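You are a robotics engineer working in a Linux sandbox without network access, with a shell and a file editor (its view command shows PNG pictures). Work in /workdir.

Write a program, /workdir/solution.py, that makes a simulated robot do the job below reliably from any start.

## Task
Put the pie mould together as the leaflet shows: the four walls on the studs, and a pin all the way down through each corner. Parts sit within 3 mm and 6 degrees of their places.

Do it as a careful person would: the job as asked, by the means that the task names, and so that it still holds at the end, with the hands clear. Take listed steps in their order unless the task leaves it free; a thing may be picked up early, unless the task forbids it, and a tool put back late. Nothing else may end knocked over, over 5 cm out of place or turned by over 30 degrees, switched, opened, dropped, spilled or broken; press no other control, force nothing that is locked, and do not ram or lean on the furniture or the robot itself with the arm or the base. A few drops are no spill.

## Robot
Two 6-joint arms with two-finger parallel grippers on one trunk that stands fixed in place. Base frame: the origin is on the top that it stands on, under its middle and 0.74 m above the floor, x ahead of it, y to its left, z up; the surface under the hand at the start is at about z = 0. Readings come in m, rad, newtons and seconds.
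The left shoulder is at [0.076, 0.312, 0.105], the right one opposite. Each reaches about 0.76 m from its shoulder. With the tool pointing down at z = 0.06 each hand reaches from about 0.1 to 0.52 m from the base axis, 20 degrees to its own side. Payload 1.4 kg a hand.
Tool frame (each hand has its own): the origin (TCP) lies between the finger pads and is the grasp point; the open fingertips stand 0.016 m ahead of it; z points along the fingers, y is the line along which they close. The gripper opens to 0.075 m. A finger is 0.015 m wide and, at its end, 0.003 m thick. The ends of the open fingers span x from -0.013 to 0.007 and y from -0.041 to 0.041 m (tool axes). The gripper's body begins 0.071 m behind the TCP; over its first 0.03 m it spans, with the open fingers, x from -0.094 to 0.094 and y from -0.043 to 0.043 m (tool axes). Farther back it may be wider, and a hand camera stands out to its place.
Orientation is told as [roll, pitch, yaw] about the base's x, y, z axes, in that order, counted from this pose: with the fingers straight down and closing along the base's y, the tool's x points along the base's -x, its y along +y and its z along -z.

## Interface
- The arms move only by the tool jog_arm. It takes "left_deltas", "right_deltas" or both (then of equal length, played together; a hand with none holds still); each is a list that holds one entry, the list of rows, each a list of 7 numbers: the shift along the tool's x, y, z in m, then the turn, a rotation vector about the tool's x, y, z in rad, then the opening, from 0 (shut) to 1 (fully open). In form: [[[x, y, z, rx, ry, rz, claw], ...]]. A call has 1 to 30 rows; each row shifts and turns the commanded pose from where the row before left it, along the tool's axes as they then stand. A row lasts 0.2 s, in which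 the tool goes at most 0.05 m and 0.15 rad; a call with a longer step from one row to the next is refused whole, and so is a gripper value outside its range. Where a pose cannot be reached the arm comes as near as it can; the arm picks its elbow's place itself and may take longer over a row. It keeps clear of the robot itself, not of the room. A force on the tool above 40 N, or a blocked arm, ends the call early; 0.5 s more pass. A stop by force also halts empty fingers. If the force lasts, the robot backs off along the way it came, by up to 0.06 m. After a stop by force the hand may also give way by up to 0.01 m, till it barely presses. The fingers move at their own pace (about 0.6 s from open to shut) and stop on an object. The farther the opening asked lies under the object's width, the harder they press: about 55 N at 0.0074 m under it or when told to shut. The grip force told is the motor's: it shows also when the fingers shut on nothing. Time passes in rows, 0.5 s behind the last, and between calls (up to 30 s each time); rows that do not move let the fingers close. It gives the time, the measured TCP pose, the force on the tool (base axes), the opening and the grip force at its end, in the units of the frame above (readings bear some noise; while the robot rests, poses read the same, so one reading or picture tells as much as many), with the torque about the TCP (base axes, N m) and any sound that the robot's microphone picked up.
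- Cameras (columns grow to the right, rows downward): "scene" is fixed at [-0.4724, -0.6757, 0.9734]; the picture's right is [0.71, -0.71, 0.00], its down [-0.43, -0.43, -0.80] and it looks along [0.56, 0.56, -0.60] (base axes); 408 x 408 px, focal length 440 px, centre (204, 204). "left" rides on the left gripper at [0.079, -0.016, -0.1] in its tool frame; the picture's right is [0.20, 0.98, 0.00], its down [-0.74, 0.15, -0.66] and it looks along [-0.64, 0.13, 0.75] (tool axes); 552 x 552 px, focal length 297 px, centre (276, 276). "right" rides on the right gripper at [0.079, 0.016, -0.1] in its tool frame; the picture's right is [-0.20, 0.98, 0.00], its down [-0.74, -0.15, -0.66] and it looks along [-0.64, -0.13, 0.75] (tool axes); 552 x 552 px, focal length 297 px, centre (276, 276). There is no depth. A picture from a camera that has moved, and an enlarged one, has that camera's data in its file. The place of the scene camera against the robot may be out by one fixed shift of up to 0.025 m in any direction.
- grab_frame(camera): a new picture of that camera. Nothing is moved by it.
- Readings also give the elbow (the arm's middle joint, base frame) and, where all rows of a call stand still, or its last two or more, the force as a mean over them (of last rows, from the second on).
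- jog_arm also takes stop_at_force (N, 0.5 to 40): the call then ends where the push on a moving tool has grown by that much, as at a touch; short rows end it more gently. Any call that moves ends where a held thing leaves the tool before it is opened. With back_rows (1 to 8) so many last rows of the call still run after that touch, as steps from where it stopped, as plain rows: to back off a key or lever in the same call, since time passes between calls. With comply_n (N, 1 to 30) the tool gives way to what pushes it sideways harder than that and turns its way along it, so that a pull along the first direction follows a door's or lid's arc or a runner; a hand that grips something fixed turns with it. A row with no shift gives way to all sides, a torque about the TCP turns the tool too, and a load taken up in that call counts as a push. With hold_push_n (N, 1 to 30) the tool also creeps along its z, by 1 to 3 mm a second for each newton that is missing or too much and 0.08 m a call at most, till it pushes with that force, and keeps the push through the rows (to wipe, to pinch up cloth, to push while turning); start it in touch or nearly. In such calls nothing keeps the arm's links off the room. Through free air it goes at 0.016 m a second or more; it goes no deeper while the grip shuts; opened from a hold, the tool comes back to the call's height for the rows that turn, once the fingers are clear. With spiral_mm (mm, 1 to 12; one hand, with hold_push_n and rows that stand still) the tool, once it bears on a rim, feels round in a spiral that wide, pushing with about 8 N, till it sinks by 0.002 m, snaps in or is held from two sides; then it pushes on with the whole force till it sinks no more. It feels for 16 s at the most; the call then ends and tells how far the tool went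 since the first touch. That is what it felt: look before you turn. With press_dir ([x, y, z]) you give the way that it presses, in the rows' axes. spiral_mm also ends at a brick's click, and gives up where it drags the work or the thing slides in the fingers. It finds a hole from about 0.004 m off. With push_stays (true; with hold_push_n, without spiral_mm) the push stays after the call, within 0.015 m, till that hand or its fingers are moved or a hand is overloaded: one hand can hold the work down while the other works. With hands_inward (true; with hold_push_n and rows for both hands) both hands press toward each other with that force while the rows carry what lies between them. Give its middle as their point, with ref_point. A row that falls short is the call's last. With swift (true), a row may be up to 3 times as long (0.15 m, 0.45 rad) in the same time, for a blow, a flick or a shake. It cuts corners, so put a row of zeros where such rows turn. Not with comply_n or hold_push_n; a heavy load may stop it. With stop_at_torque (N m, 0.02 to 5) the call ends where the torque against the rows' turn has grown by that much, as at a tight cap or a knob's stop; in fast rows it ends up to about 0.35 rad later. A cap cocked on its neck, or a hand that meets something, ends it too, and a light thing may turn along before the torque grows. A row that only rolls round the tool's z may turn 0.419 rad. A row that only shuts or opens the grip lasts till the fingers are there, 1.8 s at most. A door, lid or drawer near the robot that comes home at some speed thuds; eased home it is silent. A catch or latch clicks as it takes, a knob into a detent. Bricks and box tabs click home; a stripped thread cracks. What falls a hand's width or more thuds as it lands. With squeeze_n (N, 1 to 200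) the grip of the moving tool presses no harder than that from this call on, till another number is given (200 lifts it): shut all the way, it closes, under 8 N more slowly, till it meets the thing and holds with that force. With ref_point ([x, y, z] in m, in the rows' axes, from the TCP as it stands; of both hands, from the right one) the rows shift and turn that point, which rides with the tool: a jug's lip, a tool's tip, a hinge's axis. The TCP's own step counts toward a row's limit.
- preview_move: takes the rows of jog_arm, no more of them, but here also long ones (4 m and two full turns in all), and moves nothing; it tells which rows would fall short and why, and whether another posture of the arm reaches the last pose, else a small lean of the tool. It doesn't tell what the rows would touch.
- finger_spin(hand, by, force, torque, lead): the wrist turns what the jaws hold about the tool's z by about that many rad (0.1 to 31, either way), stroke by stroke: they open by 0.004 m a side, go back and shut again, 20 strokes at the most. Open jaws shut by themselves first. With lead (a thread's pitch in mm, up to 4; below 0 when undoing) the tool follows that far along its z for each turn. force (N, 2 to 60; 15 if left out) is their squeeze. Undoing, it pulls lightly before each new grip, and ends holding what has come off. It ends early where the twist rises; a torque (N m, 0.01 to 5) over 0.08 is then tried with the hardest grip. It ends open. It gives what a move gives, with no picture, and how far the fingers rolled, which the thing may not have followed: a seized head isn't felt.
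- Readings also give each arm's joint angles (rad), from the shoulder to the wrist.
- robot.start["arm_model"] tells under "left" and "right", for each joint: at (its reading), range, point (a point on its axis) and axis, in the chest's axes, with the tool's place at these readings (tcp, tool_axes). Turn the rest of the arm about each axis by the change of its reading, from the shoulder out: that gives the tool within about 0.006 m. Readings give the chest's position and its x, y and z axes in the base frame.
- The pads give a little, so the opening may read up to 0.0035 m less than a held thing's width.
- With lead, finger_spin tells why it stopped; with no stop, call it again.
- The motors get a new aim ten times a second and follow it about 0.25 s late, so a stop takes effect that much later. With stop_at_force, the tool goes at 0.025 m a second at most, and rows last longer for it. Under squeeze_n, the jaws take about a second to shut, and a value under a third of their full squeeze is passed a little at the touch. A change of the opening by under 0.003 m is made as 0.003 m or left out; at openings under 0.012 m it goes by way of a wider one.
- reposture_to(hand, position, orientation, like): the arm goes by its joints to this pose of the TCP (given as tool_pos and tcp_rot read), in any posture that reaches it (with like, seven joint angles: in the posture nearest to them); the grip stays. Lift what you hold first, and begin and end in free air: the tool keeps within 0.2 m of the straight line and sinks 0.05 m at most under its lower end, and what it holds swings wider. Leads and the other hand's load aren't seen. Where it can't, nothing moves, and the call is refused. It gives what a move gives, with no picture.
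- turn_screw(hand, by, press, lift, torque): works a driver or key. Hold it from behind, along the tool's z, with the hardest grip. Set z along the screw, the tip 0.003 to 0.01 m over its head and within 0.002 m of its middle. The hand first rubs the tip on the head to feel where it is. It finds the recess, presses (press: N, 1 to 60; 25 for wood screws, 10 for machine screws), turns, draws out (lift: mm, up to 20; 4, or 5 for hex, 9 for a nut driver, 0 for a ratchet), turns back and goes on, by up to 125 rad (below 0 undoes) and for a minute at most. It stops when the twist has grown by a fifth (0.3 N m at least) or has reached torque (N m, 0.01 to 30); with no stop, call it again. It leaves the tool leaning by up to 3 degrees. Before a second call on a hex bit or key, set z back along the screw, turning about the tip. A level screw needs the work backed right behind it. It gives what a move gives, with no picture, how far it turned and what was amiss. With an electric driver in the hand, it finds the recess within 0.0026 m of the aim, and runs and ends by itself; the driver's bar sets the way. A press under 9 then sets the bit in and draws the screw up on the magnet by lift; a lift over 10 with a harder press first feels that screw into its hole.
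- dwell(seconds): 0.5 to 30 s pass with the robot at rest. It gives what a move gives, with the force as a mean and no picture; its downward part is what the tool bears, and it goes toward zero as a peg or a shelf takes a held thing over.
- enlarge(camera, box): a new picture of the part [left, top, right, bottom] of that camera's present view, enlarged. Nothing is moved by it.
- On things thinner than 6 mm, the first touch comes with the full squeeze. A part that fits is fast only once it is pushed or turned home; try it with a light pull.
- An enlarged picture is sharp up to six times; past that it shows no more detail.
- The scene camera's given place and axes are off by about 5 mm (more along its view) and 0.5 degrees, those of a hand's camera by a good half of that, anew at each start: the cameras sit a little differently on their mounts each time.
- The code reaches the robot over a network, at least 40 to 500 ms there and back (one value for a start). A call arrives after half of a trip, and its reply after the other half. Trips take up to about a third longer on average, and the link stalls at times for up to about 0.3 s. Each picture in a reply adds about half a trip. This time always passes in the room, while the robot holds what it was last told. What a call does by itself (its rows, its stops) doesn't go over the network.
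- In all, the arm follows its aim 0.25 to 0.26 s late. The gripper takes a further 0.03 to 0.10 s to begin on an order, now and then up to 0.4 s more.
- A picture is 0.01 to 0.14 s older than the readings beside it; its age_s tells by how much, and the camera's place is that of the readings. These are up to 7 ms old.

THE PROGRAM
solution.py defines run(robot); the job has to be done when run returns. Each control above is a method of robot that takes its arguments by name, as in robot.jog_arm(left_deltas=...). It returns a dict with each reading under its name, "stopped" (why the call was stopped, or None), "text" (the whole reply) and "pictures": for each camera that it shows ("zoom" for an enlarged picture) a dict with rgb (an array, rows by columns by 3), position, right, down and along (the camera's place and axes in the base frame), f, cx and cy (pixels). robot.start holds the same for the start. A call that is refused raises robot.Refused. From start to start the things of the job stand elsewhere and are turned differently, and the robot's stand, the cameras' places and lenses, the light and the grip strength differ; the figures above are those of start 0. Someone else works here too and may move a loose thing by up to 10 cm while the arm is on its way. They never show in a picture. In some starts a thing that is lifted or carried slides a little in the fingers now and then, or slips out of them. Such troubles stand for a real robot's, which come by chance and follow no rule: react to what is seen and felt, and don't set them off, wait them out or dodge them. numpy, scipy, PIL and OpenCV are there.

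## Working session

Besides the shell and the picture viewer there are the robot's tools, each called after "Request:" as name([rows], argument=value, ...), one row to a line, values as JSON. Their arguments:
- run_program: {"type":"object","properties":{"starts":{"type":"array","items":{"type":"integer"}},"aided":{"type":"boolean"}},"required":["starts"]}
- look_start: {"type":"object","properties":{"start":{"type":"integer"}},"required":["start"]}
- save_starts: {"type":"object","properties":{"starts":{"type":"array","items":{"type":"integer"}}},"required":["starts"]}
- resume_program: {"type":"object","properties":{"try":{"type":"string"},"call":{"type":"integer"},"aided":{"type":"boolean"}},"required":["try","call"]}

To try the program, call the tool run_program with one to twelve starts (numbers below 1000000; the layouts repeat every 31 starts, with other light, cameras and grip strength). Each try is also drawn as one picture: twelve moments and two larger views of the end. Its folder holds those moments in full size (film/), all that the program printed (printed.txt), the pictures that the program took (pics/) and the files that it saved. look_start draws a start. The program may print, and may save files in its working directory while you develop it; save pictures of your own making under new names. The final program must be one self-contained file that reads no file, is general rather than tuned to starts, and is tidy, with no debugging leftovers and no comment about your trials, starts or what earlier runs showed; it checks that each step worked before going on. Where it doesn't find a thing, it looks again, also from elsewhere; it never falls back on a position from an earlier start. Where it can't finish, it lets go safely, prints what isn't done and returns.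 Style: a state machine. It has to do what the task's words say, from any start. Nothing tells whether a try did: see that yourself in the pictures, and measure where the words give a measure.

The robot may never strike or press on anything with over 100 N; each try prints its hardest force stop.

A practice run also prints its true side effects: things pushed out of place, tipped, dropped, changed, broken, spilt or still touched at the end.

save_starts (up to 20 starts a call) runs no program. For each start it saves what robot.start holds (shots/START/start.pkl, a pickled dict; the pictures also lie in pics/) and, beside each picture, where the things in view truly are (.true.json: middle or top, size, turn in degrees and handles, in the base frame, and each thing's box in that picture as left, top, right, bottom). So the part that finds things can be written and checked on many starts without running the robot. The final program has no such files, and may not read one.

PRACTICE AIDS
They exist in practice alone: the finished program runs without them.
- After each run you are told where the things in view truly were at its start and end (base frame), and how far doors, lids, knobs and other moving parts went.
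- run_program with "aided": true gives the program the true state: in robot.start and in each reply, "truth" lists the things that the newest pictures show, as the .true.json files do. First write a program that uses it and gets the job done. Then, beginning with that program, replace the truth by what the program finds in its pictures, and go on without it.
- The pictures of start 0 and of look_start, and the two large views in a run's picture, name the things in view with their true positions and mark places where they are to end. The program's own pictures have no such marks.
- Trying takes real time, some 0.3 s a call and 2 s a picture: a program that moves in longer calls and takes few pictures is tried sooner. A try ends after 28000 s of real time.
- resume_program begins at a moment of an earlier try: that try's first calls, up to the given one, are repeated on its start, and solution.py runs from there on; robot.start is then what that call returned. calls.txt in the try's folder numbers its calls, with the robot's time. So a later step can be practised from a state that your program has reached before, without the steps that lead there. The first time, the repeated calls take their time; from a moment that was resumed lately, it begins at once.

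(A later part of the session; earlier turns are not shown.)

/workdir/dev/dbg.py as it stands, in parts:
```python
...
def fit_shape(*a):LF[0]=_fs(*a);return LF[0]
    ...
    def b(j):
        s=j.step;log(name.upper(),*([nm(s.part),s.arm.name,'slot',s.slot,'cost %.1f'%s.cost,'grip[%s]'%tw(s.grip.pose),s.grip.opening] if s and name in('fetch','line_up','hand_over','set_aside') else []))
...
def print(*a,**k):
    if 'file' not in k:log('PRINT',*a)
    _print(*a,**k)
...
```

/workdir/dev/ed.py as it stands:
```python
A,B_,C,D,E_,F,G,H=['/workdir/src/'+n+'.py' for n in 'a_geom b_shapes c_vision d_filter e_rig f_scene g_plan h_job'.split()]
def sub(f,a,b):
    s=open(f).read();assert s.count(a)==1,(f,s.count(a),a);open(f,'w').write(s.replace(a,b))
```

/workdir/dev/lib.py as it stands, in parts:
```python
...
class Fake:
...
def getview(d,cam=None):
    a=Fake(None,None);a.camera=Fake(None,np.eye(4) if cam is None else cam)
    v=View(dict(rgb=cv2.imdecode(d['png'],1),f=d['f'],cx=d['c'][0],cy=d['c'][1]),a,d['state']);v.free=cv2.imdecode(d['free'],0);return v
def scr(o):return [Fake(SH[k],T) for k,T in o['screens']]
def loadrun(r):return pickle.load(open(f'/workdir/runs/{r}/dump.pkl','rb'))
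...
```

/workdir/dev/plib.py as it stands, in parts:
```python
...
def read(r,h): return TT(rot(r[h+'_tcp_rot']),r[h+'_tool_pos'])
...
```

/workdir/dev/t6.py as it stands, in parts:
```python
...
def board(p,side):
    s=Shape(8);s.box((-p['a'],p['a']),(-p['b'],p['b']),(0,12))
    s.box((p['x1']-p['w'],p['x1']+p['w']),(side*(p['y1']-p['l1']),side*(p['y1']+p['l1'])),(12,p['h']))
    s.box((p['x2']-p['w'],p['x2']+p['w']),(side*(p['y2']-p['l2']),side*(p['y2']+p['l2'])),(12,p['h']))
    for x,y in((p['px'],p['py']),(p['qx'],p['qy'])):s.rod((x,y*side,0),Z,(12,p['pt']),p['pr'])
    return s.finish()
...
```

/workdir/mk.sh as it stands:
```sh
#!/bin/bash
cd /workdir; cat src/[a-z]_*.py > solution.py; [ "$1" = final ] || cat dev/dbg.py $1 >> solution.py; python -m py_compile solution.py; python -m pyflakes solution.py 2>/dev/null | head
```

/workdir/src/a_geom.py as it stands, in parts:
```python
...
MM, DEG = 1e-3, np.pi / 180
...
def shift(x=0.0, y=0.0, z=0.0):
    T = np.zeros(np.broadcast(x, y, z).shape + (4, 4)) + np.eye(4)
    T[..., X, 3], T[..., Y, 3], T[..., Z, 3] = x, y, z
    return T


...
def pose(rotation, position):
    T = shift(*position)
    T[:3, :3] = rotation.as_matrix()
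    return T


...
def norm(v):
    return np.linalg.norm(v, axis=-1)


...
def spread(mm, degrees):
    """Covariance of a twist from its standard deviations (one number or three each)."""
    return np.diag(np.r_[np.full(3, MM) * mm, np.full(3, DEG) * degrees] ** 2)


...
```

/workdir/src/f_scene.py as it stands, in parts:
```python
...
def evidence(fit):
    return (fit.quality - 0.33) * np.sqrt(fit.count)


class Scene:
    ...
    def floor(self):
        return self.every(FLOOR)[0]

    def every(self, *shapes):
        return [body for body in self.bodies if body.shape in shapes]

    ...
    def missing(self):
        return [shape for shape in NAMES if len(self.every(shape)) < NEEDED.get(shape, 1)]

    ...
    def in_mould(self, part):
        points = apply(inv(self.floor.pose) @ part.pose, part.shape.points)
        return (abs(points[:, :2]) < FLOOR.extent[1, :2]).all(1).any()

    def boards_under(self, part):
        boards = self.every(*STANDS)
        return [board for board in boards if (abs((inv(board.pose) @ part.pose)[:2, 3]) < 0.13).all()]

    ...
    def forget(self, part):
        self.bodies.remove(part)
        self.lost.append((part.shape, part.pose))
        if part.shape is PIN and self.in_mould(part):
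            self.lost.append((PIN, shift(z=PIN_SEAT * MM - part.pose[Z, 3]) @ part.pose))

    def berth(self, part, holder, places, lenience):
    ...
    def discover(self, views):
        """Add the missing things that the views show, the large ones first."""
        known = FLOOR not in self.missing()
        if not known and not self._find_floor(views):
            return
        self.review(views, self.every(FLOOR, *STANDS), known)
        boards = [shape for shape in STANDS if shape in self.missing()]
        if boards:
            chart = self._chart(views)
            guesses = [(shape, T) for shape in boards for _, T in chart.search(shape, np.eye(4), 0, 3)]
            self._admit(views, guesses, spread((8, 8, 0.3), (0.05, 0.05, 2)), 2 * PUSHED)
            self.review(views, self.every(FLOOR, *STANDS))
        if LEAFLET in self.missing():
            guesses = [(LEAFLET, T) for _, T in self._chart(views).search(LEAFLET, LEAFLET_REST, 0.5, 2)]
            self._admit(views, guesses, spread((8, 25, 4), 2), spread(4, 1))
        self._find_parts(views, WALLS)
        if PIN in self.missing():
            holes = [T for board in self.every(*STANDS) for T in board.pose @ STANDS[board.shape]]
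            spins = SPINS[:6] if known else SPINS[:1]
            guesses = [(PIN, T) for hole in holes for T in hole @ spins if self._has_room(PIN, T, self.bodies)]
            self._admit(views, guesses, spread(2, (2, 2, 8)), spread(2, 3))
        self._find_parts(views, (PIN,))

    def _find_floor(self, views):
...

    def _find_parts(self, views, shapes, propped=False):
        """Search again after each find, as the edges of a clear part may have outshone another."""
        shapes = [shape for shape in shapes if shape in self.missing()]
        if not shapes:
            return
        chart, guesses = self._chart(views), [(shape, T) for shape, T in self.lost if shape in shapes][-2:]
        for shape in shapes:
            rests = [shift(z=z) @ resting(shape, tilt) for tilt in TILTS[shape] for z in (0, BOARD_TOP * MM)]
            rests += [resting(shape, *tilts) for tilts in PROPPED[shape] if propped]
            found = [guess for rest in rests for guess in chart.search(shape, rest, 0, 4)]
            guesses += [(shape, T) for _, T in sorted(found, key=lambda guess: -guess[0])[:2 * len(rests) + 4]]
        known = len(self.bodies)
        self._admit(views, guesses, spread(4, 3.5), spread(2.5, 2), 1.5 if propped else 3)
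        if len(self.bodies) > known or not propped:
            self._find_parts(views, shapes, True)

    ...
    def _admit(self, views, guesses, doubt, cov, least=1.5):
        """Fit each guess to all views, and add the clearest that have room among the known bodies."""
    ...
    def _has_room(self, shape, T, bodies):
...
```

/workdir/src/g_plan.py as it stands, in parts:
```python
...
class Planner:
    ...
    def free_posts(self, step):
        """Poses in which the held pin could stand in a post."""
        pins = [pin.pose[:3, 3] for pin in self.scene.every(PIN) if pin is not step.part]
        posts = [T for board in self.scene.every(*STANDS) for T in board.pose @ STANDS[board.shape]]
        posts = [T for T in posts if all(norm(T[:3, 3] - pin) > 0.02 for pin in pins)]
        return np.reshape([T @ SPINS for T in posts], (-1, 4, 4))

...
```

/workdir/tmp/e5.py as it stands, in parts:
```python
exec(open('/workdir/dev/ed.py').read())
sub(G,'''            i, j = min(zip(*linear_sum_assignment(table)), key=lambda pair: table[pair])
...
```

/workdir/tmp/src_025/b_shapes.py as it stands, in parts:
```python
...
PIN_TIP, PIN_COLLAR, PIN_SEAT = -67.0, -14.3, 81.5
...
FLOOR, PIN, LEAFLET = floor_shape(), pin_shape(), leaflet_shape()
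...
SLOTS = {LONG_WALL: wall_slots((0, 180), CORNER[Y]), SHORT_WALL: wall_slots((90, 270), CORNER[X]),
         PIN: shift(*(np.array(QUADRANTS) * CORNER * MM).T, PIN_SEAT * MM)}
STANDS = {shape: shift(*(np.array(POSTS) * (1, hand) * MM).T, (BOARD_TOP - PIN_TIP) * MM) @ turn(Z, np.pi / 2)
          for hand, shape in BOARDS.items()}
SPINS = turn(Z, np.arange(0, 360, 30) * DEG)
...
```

View /workdir/tmp/a.png

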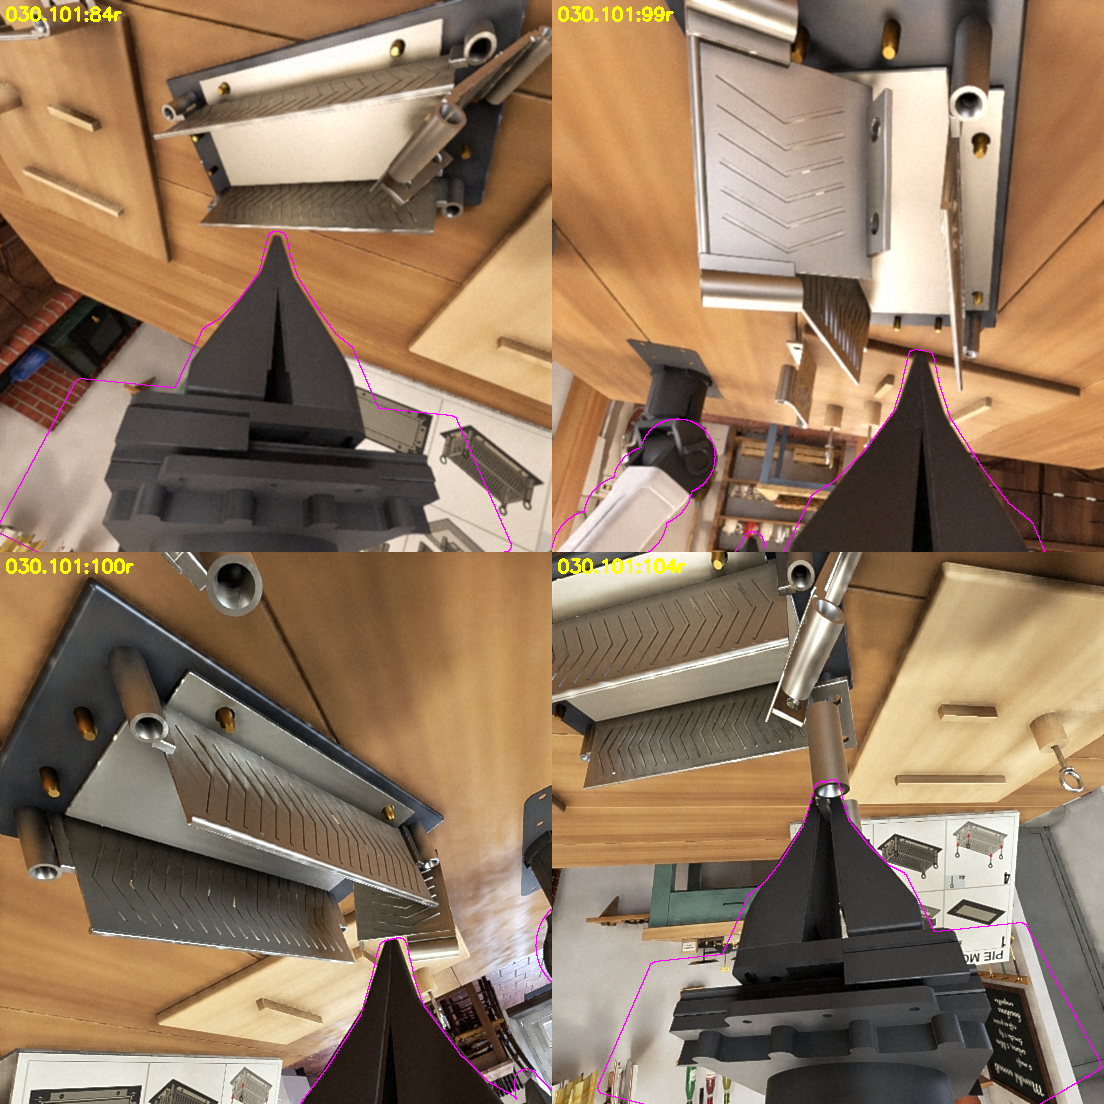

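```bash
cd /workdir; cat src/c_vision.py; sed -n 1,142p src/d_filter.py
```

```text
# ------------------------------------------------------------------ matching outlines to edges

BEARINGS = 12


class Lens:
    """A camera's pose and projection, and the pixels that the robot itself doesn't cover."""

    def __init__(self, T, f, centre, size):
        self.pose, self.f, self.centre, self.size = T, f, np.array(centre) - 0.5, size
        self.uncover()

    def uncover(self):
        self.free, self._maps = np.ones((self.size, self.size), np.uint8), {}

    def pixels(self, points):
        return points[..., :2] / np.maximum(points[..., 2:], 1e-4) * self.f + self.centre

    def shows(self, pixels):
        cell = np.clip(np.round(pixels), 0, self.size - 1).astype(int)
        inside = ((pixels > 2) & (pixels < self.size - 3)).all(-1)
        return inside & (self.free[cell[..., 1], cell[..., 0]] > 0)

    def cover(self, pieces, balls=np.zeros((0, 4))):
        """Mask convex pieces and balls."""
        back = inv(self.pose)
        for piece in pieces:
            piece = apply(back, piece)
            if piece[:, Z].min() > 0.01:
                hull = cv2.convexHull(np.round(self.pixels(piece)).astype(np.int32))
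                cv2.fillConvexPoly(self.free, hull, 0)
                cv2.polylines(self.free, [hull], True, 0, int(0.022 * self.f) + 1)
        balls = carry(back, balls)
        for ball in balls[balls[:, Z] > balls[:, 3]]:
            cv2.circle(self.free, self.pixels(ball[:3]).astype(int).tolist(),
                       int(ball[3] / ball[Z] * self.f), 0, -1)

    def cover_edges(self, outline):
        half = 0.5 * outline.spacing[:, None] * outline.tangents
        strokes = np.stack([outline.pixels - half, outline.pixels + half], 1)
        cv2.polylines(self.free, list(np.round(strokes).astype(np.int32)), False, 0, 3)


class View(Lens):
    """A picture, the arms' readings when it was taken, and the edge maps that are made from it."""

    def __init__(self, picture, arm, state):
        self.rgb, self.arm, self.state = np.asarray(picture['rgb'], np.uint8), arm, state
        super().__init__(arm.camera.pose, picture['f'], (picture['cx'], picture['cy']), len(self.rgb))
        lab = cv2.cvtColor(self.rgb.astype(np.float32) / 255, cv2.COLOR_RGB2Lab)
        self.lab = cv2.GaussianBlur(lab * np.float32([1, 1.3, 1.3]), (0, 0), 0.7)

    def edge_maps(self, reach):
        if reach not in self._maps:
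            self._maps[reach] = (127 * self.bearing_maps(np.eye(4), reach)).astype(np.int8)
        return self._maps[reach]

    def bearing_maps(self, plane, reach):
        """For each bearing in a plane: how clearly an edge that runs so passes within reach."""
        gx, gy = cv2.Sobel(self.lab, cv2.CV_32F, 1, 0) / 8, cv2.Sobel(self.lab, cv2.CV_32F, 0, 1) / 8
        cos2, sin2 = (gy * gy - gx * gx).sum(2), -2 * (gx * gy).sum(2)
        power = np.hypot(cos2, sin2) + 1e-6
        strength, cos2, sin2 = power / (power + 16) * self.free, cos2 / power, sin2 / power
        u, v = ((np.arange(self.size) - self.centre[:, None]) / self.f).astype(np.float32)
        maps = []
        for way in (plane @ turn(Z, np.arange(BEARINGS) * np.pi / BEARINGS))[:, :3, X].astype(np.float32):
            x, y = way[X] - u * way[Z], way[Y] - v[:, None] * way[Z]
            agreement = (cos2 * (x * x - y * y) + sin2 * (2 * x * y)) / (x * x + y * y + 1e-9)
            edges = cv2.dilate(strength * np.exp(3 * agreement - 3), np.ones((2 * int(0.7 * reach) + 1,) * 2))
            maps.append(cv2.GaussianBlur(edges, (0, 0), 0.7 * reach))
        maps = np.array(maps)
        maps -= 0.7 * maps.mean(0)
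        maps[:, [0, -1]] = maps[:, :, [0, -1]] = 0
        return maps


def bearing_of(ways):
    return np.round(np.arctan2(ways[:, Y], ways[:, X]) * BEARINGS / np.pi).astype(int) % BEARINGS


class Outline:
    """The edge points of a shape at a pose that a camera sees past the screens (other bodies)."""

    def __init__(self, lens, shape, at, screens=(), clip=True):
        T = inv(lens.pose) @ at
        eye = inv(T)[:3, 3]
        own = shape.outline(eye)
        seen = apply(T, own)
        keep = np.flatnonzero((seen[:, Z] > 0.02) & (lens.shows(lens.pixels(seen)) | (not clip)))
        keep = keep[~shape.hides(eye, own[keep])]
        for screen in screens:
            back = inv(screen.pose) @ lens.pose
            keep = keep[~screen.shape.hides(back[:3, 3], apply(back, seen[keep]))]
        own, seen = own[keep], seen[keep]
        self.group, self.pixels, self.scale = shape.group[keep], lens.pixels(seen), lens.f / seen[:, Z]
        slope = np.concatenate([np.tile(np.eye(2), (len(keep), 1, 1)),
                                -seen[:, :2, None] / seen[:, None, 2:]], 2) @ T[:3, :3]
        tangent = np.einsum('nij,nj->ni', slope, shape.along[keep])
        length = norm(tangent) + 1e-9
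        self.tangents = tangent / length[:, None]
        self.normals = self.tangents[:, ::-1] * (-1, 1)
        self.weight = np.minimum(1, 1.2 * length)
        self.spacing, self.contrast = shape.step * self.weight * self.scale, shape.contrast
        slope = slope * self.scale[:, None, None]
        self.motion = np.concatenate([slope, np.cross(own[:, None], slope)], 2)
        self.pull = np.einsum('ni,nij->nj', self.normals, self.motion)

    def trust(self, found, blur=0.0):
        """Weights of the points' offsets; points on one edge share much of their error."""
        found = found * self.weight
        crowd = np.bincount(self.group, found, 1)[self.group]
        return found / (1 + crowd / 10) / (0.6 + blur ** 2 + (0.4 * MM * self.scale) ** 2)

    def peaks(self, view, reach):
        """Offsets and strengths of the edges that cross each point's normal."""
        steps = np.arange(-reach - 0.5, reach + 0.75, 0.5)
        profile = 0
        for aside in (-1, 0, 1):
            at = (self.pixels + aside * self.tangents)[:, None] + steps[:, None] * self.normals[:, None]
            profile = profile + cv2.remap(view.lab, at.astype(np.float32), None, cv2.INTER_LINEAR,
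                                          borderMode=cv2.BORDER_REPLICATE)
        slope = norm(profile[:, 2:] - profile[:, :-2]) / 3
        before, here, after = slope[:, :-2], slope[:, 1:-1], slope[:, 2:]
        top = (here > before) & (here >= after)
        offsets = steps[2:-2] + top * 0.25 * (before - after) / np.minimum(before - 2 * here + after, -1e-6)
        # An edge in the picture belongs to the nearest of the model's parallel edges.
        across = self.normals @ self.pixels.T - (self.normals * self.pixels).sum(1)[:, None]
        along = abs(self.tangents @ self.pixels.T - (self.tangents * self.pixels).sum(1)[:, None])
        rival = ((abs(self.normals @ self.normals.T) > 0.97) & (along < 0.6 * self.spacing[:, None])
                 & (abs(across) > 0.3 + 0.12 * along))
        high = np.where(rival & (across > 0), across, 99).min(1)[:, None] / 2
        low = np.where(rival & (across < 0), across, -99).max(1)[:, None] / 2
        clear = np.clip(np.minimum(high, -low)[:, 0] / 1.5, 0.3, 1)
        strength = here ** 2 / (here ** 2 + self.contrast ** 2)
        return offsets, top * strength * (offsets < high) * (offsets > low), clear


@dataclass
class Fit:
    """A pose, what the edges tell about it, and which share of how many edge points was found."""
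    pose: np.ndarray
    information: np.ndarray
    gradient: np.ndarray
    quality: float = 0.0
    count: float = 0.0

    @property
    def seen(self):
        return self.count > 15 and self.quality > 0.42


def rough_fit(views, shape, T, cov, screens, rng):
    """Random search within the covariance for the pose whose outline lies best on edges."""
    for _ in range(2):
        root = np.linalg.cholesky(cov + 1e-14 * np.eye(6))
        outlines = {view: Outline(view, shape, T, screens, clip=len(views) > 1) for view in views}
        outlines = {view: outline for view, outline in outlines.items() if len(outline.weight) >= 8}
        if not outlines:
            break
        motions = np.vstack([outline.motion for outline in outlines.values()]) @ root
        wander = np.sqrt(np.median((motions ** 2).sum(2)))
        some = slice(None, None, max(1, len(motions) // (90 + 40 * len(outlines))))
        tries = rng.standard_normal((int(np.clip(150 * wander, 400, 4000)), 6))
        tries[0] = 0
        for step in (0.35, 0.2, 0.1, 0.05, 0):
            score = weight = 0
            for view, outline in outlines.items():
                moved = tries.astype(np.float32) @ (outline.motion[some] @ root).reshape(-1, 6).T
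                at = outline.pixels[some] + moved.reshape(len(tries), -1, 2)
                at = np.clip(at + 0.5, 0, view.size - 1).astype(np.int32)
                maps = view.edge_maps(4 if wander > 20 else 2)
                found = maps[bearing_of(outline.tangents[some]), at[..., 1], at[..., 0]]
                score, weight = score + found @ outline.weight[some], weight + outline.weight[some].sum()
            best = tries[np.argsort(0.003 * (tries ** 2).sum(1) - score / weight / 127)[:16]]
            tries = np.vstack([best, np.repeat(best, 25, 0) + step * rng.standard_normal((400, 6))])
        T, cov = T @ from_twist(root @ best[0]), cov * (5 / wander) ** 2
        if wander < 10:
            break
    return T


def fine_fit(views, shape, T, expected, cov, screens):
    """Pull the outline onto the edges near it, against the expected pose and its covariance."""
    prior = np.linalg.inv(cov + 1e-14 * np.eye(6))
    for least_blur in (2.5, 1.6, 1.1, 0.8):
        sights = []
        for view in views:
            outline = Outline(view, shape, T, screens)
            if len(outline.weight) >= 8:
                blur = max(least_blur, np.sqrt(least_blur) * 0.3 * MM * np.median(outline.scale))
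                sights.append((outline, blur, *outline.peaks(view, int(3 * blur + 1))))
        if not sights:
            return Fit(T, np.zeros((6, 6)), np.zeros(6))
        drawn, step = prior @ to_twist(inv(T) @ expected), np.zeros(6)
        for _ in range(4):
            information = gradient = found = count = 0
            for outline, blur, offsets, strength, clear in sights:
                match = strength * np.exp(-0.5 * ((offsets - (outline.pull @ step)[:, None]) / blur) ** 2)
                total = match.sum(1) + 1e-9
                pull = outline.pull.T * outline.trust(clear * total / (total + 0.15), blur - 0.8)
                information = information + pull @ outline.pull
                gradient = gradient + pull @ ((match * offsets).sum(1) / total)
                found, count = found + match.max(1) @ (outline.weight * clear), count + outline.weight @ clear
            step = np.linalg.solve(information + prior, gradient + drawn)
        T = T @ from_twist(step)
    return Fit(T, information, gradient - information @ step, found / count, count)


def fit_shape(views, shape, T, cov, screens, rng):
    return fine_fit(views, shape, rough_fit(views, shape, T, cov, screens, rng), T, cov, screens)


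class Chart:
    """Views laid over each other on level planes; edges at a plane's height line up on it."""
    CELL, LAYER, BORDER = 0.004, 0.006, 60

    def __init__(self, views, low, high):
        self.low, self._levels, self.sheets = np.array(low), {}, {}
        self.cells = ((high - self.low) / self.CELL).astype(int)
        for view in views:
            grey = np.clip((42 - norm(view.lab[..., 1:])) / 24, 0, 1)
            maps = np.vstack([view.bearing_maps(inv(view.pose), 2), grey[None]])
            self.sheets[view] = (127 * maps + 128).astype(np.uint8)

    def level(self, layer):
        """Edge maps, and last a map of how far the colour is from wood's."""
        if layer not in self._levels:
            axes = (low + self.CELL * np.arange(-self.BORDER, count + self.BORDER)
                    for low, count in zip(self.low, self.cells))
            points = np.insert(np.stack(np.meshgrid(*axes), -1), Z, layer * self.LAYER, -1)
            total, weight = 0, np.float32(0.3)
            for view, sheets in self.sheets.items():
                seen = apply(inv(view.pose), points)
                pixels = view.pixels(seen).astype(np.float32)
                share = np.float32(view.shows(pixels) * np.minimum(1, 0.4 / norm(seen)) ** 3)
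                maps = np.float32([cv2.remap(sheet, pixels, None, cv2.INTER_NEAREST) for sheet in sheets])
                total, weight = total + share * (maps - 128), weight + share
            self._levels[layer] = total / (127 * weight)
        return self._levels[layer]

    def search(self, shape, rest, grey, count, turning=np.pi):
        """The best (score, pose) for a shape that rests like this, anywhere and turned up to so far."""
        points, along = apply(rest, shape.points), shape.along @ rest[:3, :3].T
        above = inv(rest)[:3] @ (0.02, 0.03, 1, 1)
        level = (abs(along[:, Z]) < 0.3) & (points[:, Z] < 0.09)
        keep = np.flatnonzero(level & ~shape.hides(above, shape.outline(above)))
        keep = keep[np.linspace(0, len(keep) - 1, min(len(keep), 70)).astype(int)]
        low, high = shape.boxes[0]
        face = apply(rest, low + (high - low) * np.random.default_rng(0).uniform(0.1, 0.9, (16, 3)))
        points = np.vstack([points[keep], face[face[:, Z] < 0.09]])
        weights = np.where(np.arange(len(points)) < len(keep), 1 / len(keep), grey / (len(points) - len(keep)))
        layers = np.round(points[:, Z] / self.LAYER).astype(int)
        columns, rows = self.cells
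        steps = 2 * int(turning * (160 * norm(points[:, :2]).max() + 4))
        best, best_heading = np.full((rows, columns), -1, np.float32), np.zeros((rows, columns))
        for angle in np.linspace(-turning, turning, steps, endpoint=False):
            cells = np.round(apply(turn(Z, angle), points) / self.CELL).astype(int) + self.BORDER
            channels = np.full(len(points), -1)
            channels[:len(keep)] = bearing_of(apply(turn(Z, angle), along[keep]))
            score = np.zeros((rows, columns), np.float32)
            for (x, y, _), layer, channel, weight in zip(cells, layers, channels, weights):
                cv2.scaleAdd(self.level(layer)[channel, y:y + rows, x:x + columns], weight, score, score)
            best_heading[score > best] = angle
            best = np.maximum(best, score)
        found = []
        for _ in range(count):
            y, x = np.unravel_index(best.argmax(), best.shape)
            place = shift(*(self.low + self.CELL * np.array((x, y)))) @ turn(Z, best_heading[y, x])
            found.append((best[y, x], place @ rest))
            cv2.circle(best, (int(x), int(y)), 7, -1, -1)
        return found


# ------------------------------------------------------------------ what is known, and how well

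JOINT_OFFSET = np.array([0.7, 0.8, 0.9, 3.0, 2.4, 3.4]) * DEG
JOINT_WANDER = np.array([0.08, 0.12, 0.15, 0.25, 0.2, 0.25]) * DEG


class Body:
    """Something with an uncertain pose relative to its parent (None: the base frame)."""

    def __init__(self, belief, parent, T, cov, shape=None):
        self.parent, self.local, self.shape, self.slot = parent, T, shape, None
        self.block = belief.add(self, cov)

    @property
    def pose(self):
        return self.local if self.parent is None else self.parent.pose @ self.local

    def motion(self, size):
        """How its pose (as a twist in the base frame) depends on the filter's states."""
        J = np.zeros((6, size)) if self.parent is None else self.parent.motion(size)
        J[:, self.block] += adjoint(self.pose)
        return J

    def correct(self, change):
        self.local = self.local @ from_twist(change[self.block])


class Arm:
    """An arm whose true joint angles are its readings, a fixed offset and a part that wanders."""

    def __init__(self, belief, name, q):
        self.name, self.side, self.q, self.belief = name, SIDES[name], q, belief
        self.offset, self.wander = np.zeros(6), np.zeros(6)
        self.block = belief.add(self, np.diag(np.r_[JOINT_OFFSET, JOINT_WANDER] ** 2))
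        self.stand = Body(belief, None, shift(z=-2 * MM) @ turn(Y, -0.5 * DEG),
                          spread((11, 6, 3), (0.45, 0.55, 0.01)))
        self.camera = Body(belief, self, MOUNTS[name], spread(3, 0.35))
        self.opening, self.load = FULL_OPENING, None

    @property
    def error(self):
        return self.offset + self.wander

    @property
    def pose(self):
        return self.pose_at(self.q)

    def pose_at(self, q):
        return self.stand.pose @ forward(self.side, q + self.error)

    def solve(self, T):
        """The joint readings at which the tool truly stands at T."""
        return inverse(self.side, inv(self.stand.pose) @ T) - self.error

    def hand(self):
        """Balls of the hand and what it holds, in the tool frame."""
        balls = hand_balls(self.side, self.opening)
        if self.load is None:
            return balls
        return np.vstack([balls, carry(self.load.local, self.load.shape.balls)])

    def balls(self, q, hand):
        return carry(self.stand.pose, arm_balls(self.side, q + self.error, hand))

    def motion(self, size):
        frames = joint_frames(self.side, self.q + self.error)
        screws = [adjoint(self.stand.pose @ frame)[:, 3 + axis] for frame, (axis, _) in zip(frames, LINKS)]
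        J = self.stand.motion(size)
        J[:, self.block] = np.tile(np.transpose(screws), 2)
        return J

    def correct(self, change):
        self.offset = self.offset + change[self.block][:6]
        self.wander = self.wander + change[self.block][6:]

    def stumble(self):
        """Allow that the joints have wandered much farther than they mostly do."""
        self.belief.fade(self.block[6:], 1, np.diag((4 * JOINT_WANDER) ** 2))

    def moved_to(self, q):
        kept = np.exp(-norm(q - self.q) / 1.5 - 0.003)
        self.q, self.wander = q, kept * self.wander
        self.belief.fade(self.block[6:], kept, np.diag(JOINT_WANDER ** 2) * (1 - kept ** 2))


class Belief:
    """Kalman filter over the errors of all arms and bodies."""

    def __init__(self):
        self.members, self.cov = [], np.zeros((0, 0))

    def add(self, member, cov):
        block = len(self.cov) + np.arange(len(cov))
        self.members.append(member)
        self.cov = np.pad(self.cov, (0, len(cov)))
        self.fade(block, 0, cov)
        return block

    def fade(self, block, kept, cov):
        self.cov[block] *= kept
        self.cov[:, block] *= kept
        self.cov[np.ix_(block, block)] += cov

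    def put(self, body, parent, T, cov):
        body.parent, body.local = parent, T
        self.fade(body.block, 0, cov)

    def loosen(self, body, cov):
        self.fade(body.block, 1, cov)

    def relate(self, a, b):
        """b's pose in a's frame, and how its twist depends on the states."""
        size = len(self.cov)
        return inv(a.pose) @ b.pose, adjoint(inv(b.pose)) @ (b.motion(size) - a.motion(size))

    def doubt(self, a, b):
        G = self.relate(a, b)[1]
        return G @ self.cov @ G.T

    def fuse(self, a, b, fit):
        """Take in a measurement of b's pose, made with a taken to be where it is believed."""
        measured = inv(a.pose) @ fit.pose
        damping = np.linalg.inv(np.eye(6) + fit.information @ spread(0.12, 0.08))
        information, gradient = damping @ fit.information, damping @ fit.gradient
        change = np.zeros(len(self.cov))
        for _ in range(3):
            T, G = self.relate(a, b)
            miss = to_twist(inv(measured) @ T) - G @ change
            step = self.gain(G, information) @ (gradient - information @ miss) - change
            change += step
            for member in self.members:
                member.correct(step)
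        self.learn(G, information)

    def gain(self, G, information):
        return self.cov @ G.T @ np.linalg.inv(np.eye(6) + information @ G @ self.cov @ G.T)

    def learn(self, G, information):
        cov = self.cov - self.gain(G, information) @ information @ G @ self.cov
        self.cov = (cov + cov.T) / 2
```

```bash
cd /workdir; grep -n -E "INJECT|PRINT|SURVEY|found pin|sits.*pin" runs/029_start95/log.txt | cut -c1-150 | head -60; grep -h -B6 "left the tool" runs/0{1,2}*_start{73,125,95}/log.txt | grep -v INJ | cut -c1-170 | head -60
```

```text
1:   0.0 INJECT {('pin', 0): 'carry'}
2:   0.0 SURVEY
11:  33.4    found pin8 [0.229 0.412 0.052] yaw 92 tilt -0 None on parts board2
12:  33.4    found pin9 [0.269 0.362 0.052] yaw 90 tilt -0 None on parts board2
13:  33.4    found pin10 [ 0.289 -0.344  0.051] yaw 103 tilt 0 None on parts board1
14:  33.4    found pin11 [ 0.263 -0.402  0.051] yaw 107 tilt 0 None on parts board1
59: 117.5    sits v24 long5 True q0.67 n148 d[-0.2 0.4 0.1 1.2 -0.3 -0.2] spin 180
106: 189.7    sits v35 long4 True q0.57 n193 d[0.8 0.3 0.7 0.7 0.0 -0.1] spin 0
151: 257.2    sits v46 short7 True q0.68 n192 d[0.4 -0.1 0.1 -0.0 0.3 -0.2] spin 90
164: 286.5 PRINT Setback in fetch: stopped in row 8 (left hand): the held thing left the tool; the commanded pose is now the measured one.
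166: 286.5 PRINT Setback in recover: the short wall is not where it was.
168: 286.5 SURVEY
177: 326.2    found pin8 [0.23  0.412 0.053] yaw 92 tilt 0 None on parts board2
178: 326.2    found pin9 [0.27  0.362 0.052] yaw 90 tilt 0 None on parts board2
179: 326.2    found pin10 [ 0.29  -0.343  0.051] yaw 104 tilt 0 None on parts board1
180: 326.2    found pin11 [ 0.264 -0.402  0.051] yaw 107 tilt 0 None on parts board1
185: 356.5    sits v63 long4 True q0.57 n135 d[0.3 -1.9 -0.1 -0.2 -0.5 0.8] spin 0
186: 356.5    sits v63 long5 True q0.57 n268 d[0.1 -0.2 0.7 -0.3 0.1 -0.0] spin 180
187: 356.5    sits v63 short7 True q0.59 n126 d[-0.1 -0.0 -0.2 -0.0 0.1 0.1] spin 90
201: 403.6 PRINT Setback in fetch: the fingers missed the short wall.
211: 429.3 PRINT Setback in fetch: the short wall is not where it was.
213: 429.3 SURVEY
222: 469.4    found pin8 [0.23  0.412 0.052] yaw 92 tilt 0 None on parts board2
223: 469.4    found pin9 [0.27  0.362 0.052] yaw 90 tilt 0 None on parts board2
224: 469.4    found pin10 [ 0.291 -0.343  0.051] yaw 104 tilt 0 None on parts board1
225: 469.4    found pin11 [ 0.265 -0.402  0.052] yaw 107 tilt 0 None on parts board1
230: 500.2    sits v83 long4 False q0.68 n94 d[-0.4 -1.8 2.3 -0.3 1.2 0.9] spin 0
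231: 500.2    sits v83 long5 True q0.53 n249 d[0.2 -0.2 0.6 -0.4 -0.1 0.1] spin 180
232: 500.2    sits v83 short7 True q0.69 n145 d[-0.7 -0.7 0.5 -0.3 0.5 0.2] spin 90
236: 508.5    sits v84 long4 True q0.77 n244 d[0.0 0.2 -0.1 0.2 0.4 -0.1] spin 0
287: 571.5    sits v97 short13 True q0.54 n174 d[0.3 1.2 0.4 -0.1 0.3 -0.1] spin -90
307: 609.8    STOP INJECTED carry: the held thing left the tool
308: 609.8 PRINT Setback in line_up: INJECTED carry: the held thing left the tool.
310: 609.8 PRINT Setback in recover: the pin is not where it was.
312: 609.8 SURVEY
321: 644.6    found pin9 [0.27  0.362 0.052] yaw 90 tilt 0 None on parts board2
322: 644.6    found pin10 [ 0.291 -0.342  0.052] yaw 104 tilt 0 None on parts board1
323: 644.6    found pin11 [ 0.265 -0.401  0.052] yaw 107 tilt 0 None on parts board1
325: 644.6    found pin14 [ 0.407 -0.029  0.055] yaw -93 tilt 0 1 on floor0
329: 668.9    sits v115 long4 True q0.78 n72 d[1.6 -1.6 -0.4 1.1 -0.3 -0.1] spin 0
330: 668.9    sits v115 long5 True q0.55 n213 d[0.4 -0.4 -0.6 -0.2 -0.2 0.0] spin 180
331: 668.9    sits v115 short7 True q0.69 n121 d[-0.3 -0.0 -0.2 -0.1 0.2 -0.1] spin 90
332: 668.9    sits v115 short13 True q0.63 n154 d[0.1 -0.9 1.1 -0.7 0.0 -0.3] spin -90
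333: 668.9    sits v115 pin14 False q0.34 n46 d[0.1 -0.8 -0.4 0.0 0.2 -3.7] spin 104
337: 678.3    sits v116 pin14 False q0.27 n53 d[-0.4 -0.5 -1.1 0.1 0.2 2.8] spin 104
340: 682.2    sits v117 pin14 True q0.44 n41 d[0.2 -0.0 0.7 -0.0 -0.0 -0.6] spin 104
394: 746.2    sits v128 pin9 True q0.65 n55 d[0.4 0.0 -1.0 0.1 -0.1 -5.5] spin 180
464: 822.3 PRINT Setback in line_up: the pin has turned in the fingers.
510: 868.8    sits v149 pin11 True q0.49 n58 d[-1.0 -0.5 0.1 -0.2 0.5 -5.9] spin 30
556: 932.4    sits v158 pin10 True q0.52 n53 d[0.3 -0.2 -1.0 -0.1 -0.3 4.9] spin 30
604:1017.1 PRINT Setback in turn_ring: the pin is not where it was.
606:1017.1 SURVEY
615:1057.1    found pin9 [0.243 0.11  0.055] yaw -17 tilt 0 2 on floor0
616:1057.1    found pin10 [0.218 0.027 0.055] yaw 159 tilt 1 3 on floor0
617:1057.1    found pin11 [0.432 0.053 0.055] yaw 164 tilt 1 0 on floor0
619:1057.1    found pin15 [0.252 0.342 0.018] yaw 60 tilt 94 None on None
623:1088.0    sits v182 long4 True q0.73 n123 d[-0.9 -1.0 -1.5 -1.9 1.4 0.4] spin 0
624:1088.0    sits v182 long5 True q0.68 n220 d[0.1 0.9 -0.3 0.6 0.1 -0.2] spin -180
625:1088.0    sits v182 short7 True q0.68 n111 d[-0.2 0.1 -0.3 0.3 0.1 -0.9] spin 90
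626:1088.0    sits v182 pin9 True q0.64 n40 d[0.0 -0.4 1.4 -0.0 0.0 0.5] spin 180
  78.1    glide r miss [-0.7 -1.1 -1.1] 0.2deg F [ 1. -0. -0.]
  79.5    glide r miss [-0.2  0.5 -0.3] 0.1deg F [ 1. -1. -1.]
  82.0    glide r miss [-0.2 -1.   1.5] 0.3deg F [ 0. -2. -1.]
  83.5    glide r miss [ 0.1 -1.8  1.1] 0.2deg F [ 0. -0. -0.]
  85.0    glide r miss [ 0.4 -0.9  0.6] 0.1deg F [ 0. -1.  0.]
  86.5    grip r 0 -> 0.0027 53.8
  88.5    STOP stopped in row 6 (right hand): the held thing left the tool; the commanded pose is now the measured one
  88.5 PRINT Setback in fetch: stopped in row 6 (right hand): the held thing left the tool; the commanded pose is now the measured one.
--
  67.2   grasp right long4 grip[-4.1 0.4 52.5 0.0 165.0 0.0] 0.034 up
  67.2    route r 1 [0.18 0.31 1.5  1.05 0.03 0.26]
  71.5    v15 r x1.0 long4 q0.62 n220 d[-0.1 -0.5 -0.2 -0.5 -0.2 -0.3] 
  73.8    glide r miss [-0.6 -0.5 -1. ] 0.0deg F [-2. -1. -1.]
  76.1    glide r miss [-0.3  0.2  0.4] 0.2deg F [0. 0. 0.]
  77.5    grip r 0 -> 0.0026 56.3
  79.8    STOP stopped in row 6 (right hand): the held thing left the tool; the commanded pose is now the measured one
  79.8 PRINT Setback in fetch: stopped in row 6 (right hand): the held thing left the tool; the commanded pose is now the measured one.
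--
 270.1    route l 1 [-0.95  0.92  0.7   1.39  0.02  1.76]
 276.6    v48 l x1.0 short6 q0.75 n145 d[0.9 -1.5 0.3 -0.0 0.1 -0.7] 
 278.7    glide l miss [ 0.7  2.4 -3.1] 0.4deg F [-5.  7. -1.]
 280.0    glide l miss [-0.2  0.1  2.3] 0.3deg F [ 1. -3.  2.]
 282.4    glide l miss [-0.3 -0.1  4.6] 0.7deg F [-0.  0.  1.]
 283.7    grip l 0 -> 0.0618 51.4
 286.5    STOP stopped in row 8 (left hand): the held thing left the tool; the commanded pose is now the measured one
 286.5 PRINT Setback in fetch: stopped in row 8 (left hand): the held thing left the tool; the commanded pose is now the measured one.
--
 597.2    grip l 0 -> 0.0032 52.5
 602.1    glide l miss [-0.7 -0.   0.1] 0.2deg F [-0.  0.  0.]
 604.3    glide l miss [ 0.1 -0.  -1.6] 0.2deg F [-0. -0. -2.]
 604.3    v100 l x1.6 pin8 q0.56 n39 d[-0.0 -0.5 0.3 -0.0 1.9 0.0] hold[-0.3 -0.4 -0.1 -0.0 1.2 0.0]
 604.3 LINE_UP pin8 left slot 2 cost 1.3 grip[-4.6 0.0 8.3 0.0 165.0 0.0] 0.026
 604.3    route l 2 [-0.84 -0.12  1.71  1.28 -0.12 -0.52]grep: runs/01*_start73/log.txt: No such file or directory
grep: runs/01*_start125/log.txt: No such file or directory
grep: runs/01*_start95/log.txt: No such file or directory
```

```bash
cd /workdir; cat > dev/hole.py <<'EOF'
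exec(open('/workdir/dev/lib.py').read())
def surveys(D):
    out=[];cur=[]
    for i,d in enumerate(D):
        if d['obs'] and sum(o['shape']==0 for o in d['obs'])>=1 and abs(d['f']-D[0]['f'])<8 and i+1<len(D) and (abs(D[i+1]['t']-d['t'])<1e-6 or abs(D[i-1]['t']-d['t'])<1e-6):cur.append(i)
    return cur
rng=np.random.default_rng(0)
for r,first in [a.split(':') for a in sys.argv[1:]]:
    D=loadrun(r);first=int(first);V=[];fl=None
    for d in D[first:first+14]:
        if d['obs']:
            V.append(getview(d,d['obs'][-1]['cam']))
            for o in d['obs']:
                if o['shape']==0:fl=o
    F=fl['prior'];B=scr(fl)+[Fake(FLOOR,F)];B=[b for b in B if b.shape is not PIN]
    print(r,first,len(V),'views')
    for k,h in enumerate(SLOTS[PIN]):
        fits=[fit_shape(V,PIN,T,spread(2,(2,2,8)),B,rng) for T in F@h@SPINS[:6]]
        print(' hole',k,(F@h)[:2,3].round(3),' '.join('%.2f/%d/%.1f'%(f.quality,f.count,evidence(f)) for f in fits))
EOF
python - <<'EOF'
import pickle
for r in ('029_start95','030_start99'):
    D=pickle.load(open(f'/workdir/runs/{r}/dump.pkl','rb'));t=[d['t'] for d in D]
    print(r,[(i,round(t[i])) for i in range(len(D)-14) if all(t[i+2*k]==t[i+2*k+1] for k in range(7)) and (i<2 or t[i-1]!=t[i-2] or t[i]-t[i-1]>9) and len(set(round(D[i+j]['f']) for j in range(14)))<3])
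EOF
```

```text
029_start95 [(0, 3), (49, 296), (69, 440), (101, 615), (168, 1027)]
030_start99 [(0, 4), (78, 452), (93, 525), (179, 1075), (195, 1158), (210, 1228), (225, 1298), (243, 1391), (264, 1516), (282, 1611), (312, 1804), (327, 1878), (346, 1977)]
```

```bash
cd /workdir; python dev/hole.py 029_start95:101 029_start95:168 030_start99:78 030_start99:93 030_start99:179
```

```text
029_start95 101 14 views
 hole 0 [0.431 0.053] 0.30/251/-0.4 0.25/234/-1.3 0.31/242/-0.3 0.34/257/0.2 0.36/267/0.5 0.35/272/0.3
 hole 1 [ 0.406 -0.029] 0.33/244/0.1 0.31/233/-0.3 0.42/223/1.3 0.51/265/2.9 0.51/240/2.7 0.40/276/1.2
 hole 2 [0.242 0.11 ] 0.35/227/0.3 0.33/218/0.0 0.37/217/0.6 0.42/191/1.3 0.39/205/0.9 0.40/268/1.1
 hole 3 [0.218 0.027] 0.33/248/0.1 0.32/224/-0.1 0.43/252/1.6 0.47/220/2.1 0.42/147/1.1 0.35/211/0.3
029_start95 168 14 views
 hole 0 [0.431 0.053] 0.72/296/6.7 0.58/305/4.3 0.51/294/3.1 0.41/276/1.4 0.50/253/2.7 0.59/232/4.0
 hole 1 [ 0.406 -0.029] 0.33/244/0.0 0.32/236/-0.2 0.39/270/0.9 0.50/262/2.7 0.45/258/2.0 0.43/288/1.7
 hole 2 [0.243 0.11 ] 0.65/289/5.4 0.59/295/4.4 0.49/297/2.7 0.45/234/1.9 0.52/265/3.1 0.55/282/3.6
 hole 3 [0.218 0.028] 0.71/305/6.6 0.62/320/5.2 0.50/286/2.9 0.48/224/2.3 0.52/242/2.9 0.69/303/6.3
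030_start99 78 12 views
 hole 0 [0.22  0.121] 0.63/288/5.2 0.60/286/4.6 0.49/255/2.5 0.41/316/1.5 0.49/279/2.6 0.54/296/3.7
 hole 1 [0.22  0.207] 0.64/352/5.9 0.59/322/4.6 0.47/322/2.5 0.45/299/2.1 0.51/338/3.3 0.52/339/3.5
 hole 2 [0.417 0.119] 0.36/220/0.4 0.29/220/-0.6 0.27/202/-0.8 0.36/299/0.6 0.39/282/0.9 0.38/273/0.9
 hole 3 [0.417 0.205] 0.37/257/0.7 0.37/300/0.7 0.32/221/-0.2 0.36/308/0.5 0.27/240/-1.0 0.28/220/-0.7
030_start99 93 12 views
 hole 0 [0.22  0.121] 0.69/295/6.2 0.68/295/6.1 0.48/259/2.5 0.42/249/1.5 0.45/268/2.0 0.68/299/6.1
 hole 1 [0.22  0.207] 0.65/271/5.3 0.63/262/4.9 0.51/246/2.8 0.45/261/1.9 0.49/271/2.6 0.54/279/3.6
 hole 2 [0.417 0.119] 0.41/220/1.2 0.36/248/0.4 0.33/230/0.0 0.39/273/1.1 0.40/260/1.2 0.38/222/0.7
 hole 3 [0.417 0.205] 0.28/168/-0.7 0.29/231/-0.6 0.35/262/0.3 0.30/271/-0.6 0.32/263/-0.2 0.31/220/-0.3
030_start99 179 12 views
 hole 0 [0.22  0.121] 0.64/258/5.0 0.63/256/4.9 0.47/239/2.1 0.45/196/1.6 0.42/204/1.3 0.49/265/2.6
 hole 1 [0.221 0.207] 0.44/218/1.7 0.46/219/1.9 0.51/203/2.5 0.66/221/4.9 0.65/223/4.8 0.47/216/2.0
 hole 2 [0.417 0.119] 0.71/211/5.5 0.69/224/5.4 0.42/192/1.2 0.50/200/2.4 0.50/193/2.3 0.62/203/4.1
 hole 3 [0.417 0.205] 0.54/288/3.5 0.66/275/5.4 0.54/286/3.6 0.49/281/2.7 0.45/276/2.0 0.49/251/2.5
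```

```bash
cd /workdir; cat > tmp/e6.py <<'EOF'
exec(open('/workdir/dev/ed.py').read())
sub(F,'''        self.lost.append((part.shape, part.pose))
        if part.shape is PIN and self.in_mould(part):
            self.lost.append((PIN, shift(z=PIN_SEAT * MM - part.pose[Z, 3]) @ part.pose))
''','''        self.lost.append((part.shape, part.pose))
''')
sub(F,'''        if PIN in self.missing():
            holes = [T for board in self.every(*STANDS) for T in board.pose @ STANDS[board.shape]]
            spins = SPINS[:6] if known else SPINS[:1]
            guesses = [(PIN, T) for hole in holes for T in hole @ spins if self._has_room(PIN, T, self.bodies)]
            self._admit(views, guesses, spread(2, (2, 2, 8)), spread(2, 3))
        self._find_parts(views, (PIN,))
''','''        self._find_pins(views, self.posts(), SPINS[:6] if known else SPINS[:1], 1.5)
        if known:  # an empty corner shows much of a pin's outline, so a pin there has to be very clear
            self._find_pins(views, self.floor.pose @ SLOTS[PIN], SPINS[:6], 3.8)
        self._find_parts(views, (PIN,))
''')
sub(F,'''    def _find_parts(self, views''','''    def _find_pins(self, views, holes, spins, least):
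        if PIN in self.missing():
            guesses = [(PIN, T) for hole in holes for T in hole @ spins if self._has_room(PIN, T, self.bodies)]
            self._admit(views, guesses, spread(2, (2, 2, 8)), spread(2, 3), least)

    def _find_parts(self, views''')
sub(F,'''    def boards_under(self, part):''','''    def posts(self):
        """Where pins may stand on the boards."""
        return [T for board in self.every(*STANDS) for T in board.pose @ STANDS[board.shape]]

    def boards_under(self, part):''')
sub(G,'''        posts = [T for board in self.scene.every(*STANDS) for T in board.pose @ STANDS[board.shape]]
        posts = [T for T in posts if all(norm(T[:3, 3] - pin) > 0.02 for pin in pins)]
''','''        posts = [T for T in self.scene.posts() if all(norm(T[:3, 3] - pin) > 0.02 for pin in pins)]
''')
EOF
python tmp/e6.py; ./mk.sh; python - <<'EOF'
import pickle
for r in ('030_start101',):
    D=pickle.load(open(f'/workdir/runs/{r}/dump.pkl','rb'));t=[d['t'] for d in D]
    print(r,[(i,round(t[i])) for i in range(len(D)-14) if all(t[i+2*k]==t[i+2*k+1] for k in range(7)) and (i<2 or t[i-1]!=t[i-2] or t[i]-t[i-1]>9) and len(set(round(D[i+j]['f']) for j in range(14)))<3])
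EOF
sed -n 204,210p runs/030_start101/log.txt
```

```text
030_start101 [(0, 4), (29, 156), (70, 371), (85, 437), (169, 912), (201, 1150), (218, 1238)]
 358.1 LINE_UP short7 left slot 0 cost 0.8 grip[-4.1 0.4 52.5 0.0 165.0 0.0] 0.034
 358.1    route l 2 [-0.71 -0.29  1.99  1.31 -0.24 -1.06]
 365.2    STOP INJECTED carry: the held thing left the tool
 365.2 PRINT Setback in line_up: INJECTED carry: the held thing left the tool.
 365.2 RECOVER
 365.2 PRINT Setback in recover: the short wall is not where it was.
 365.2 RECOVER
```

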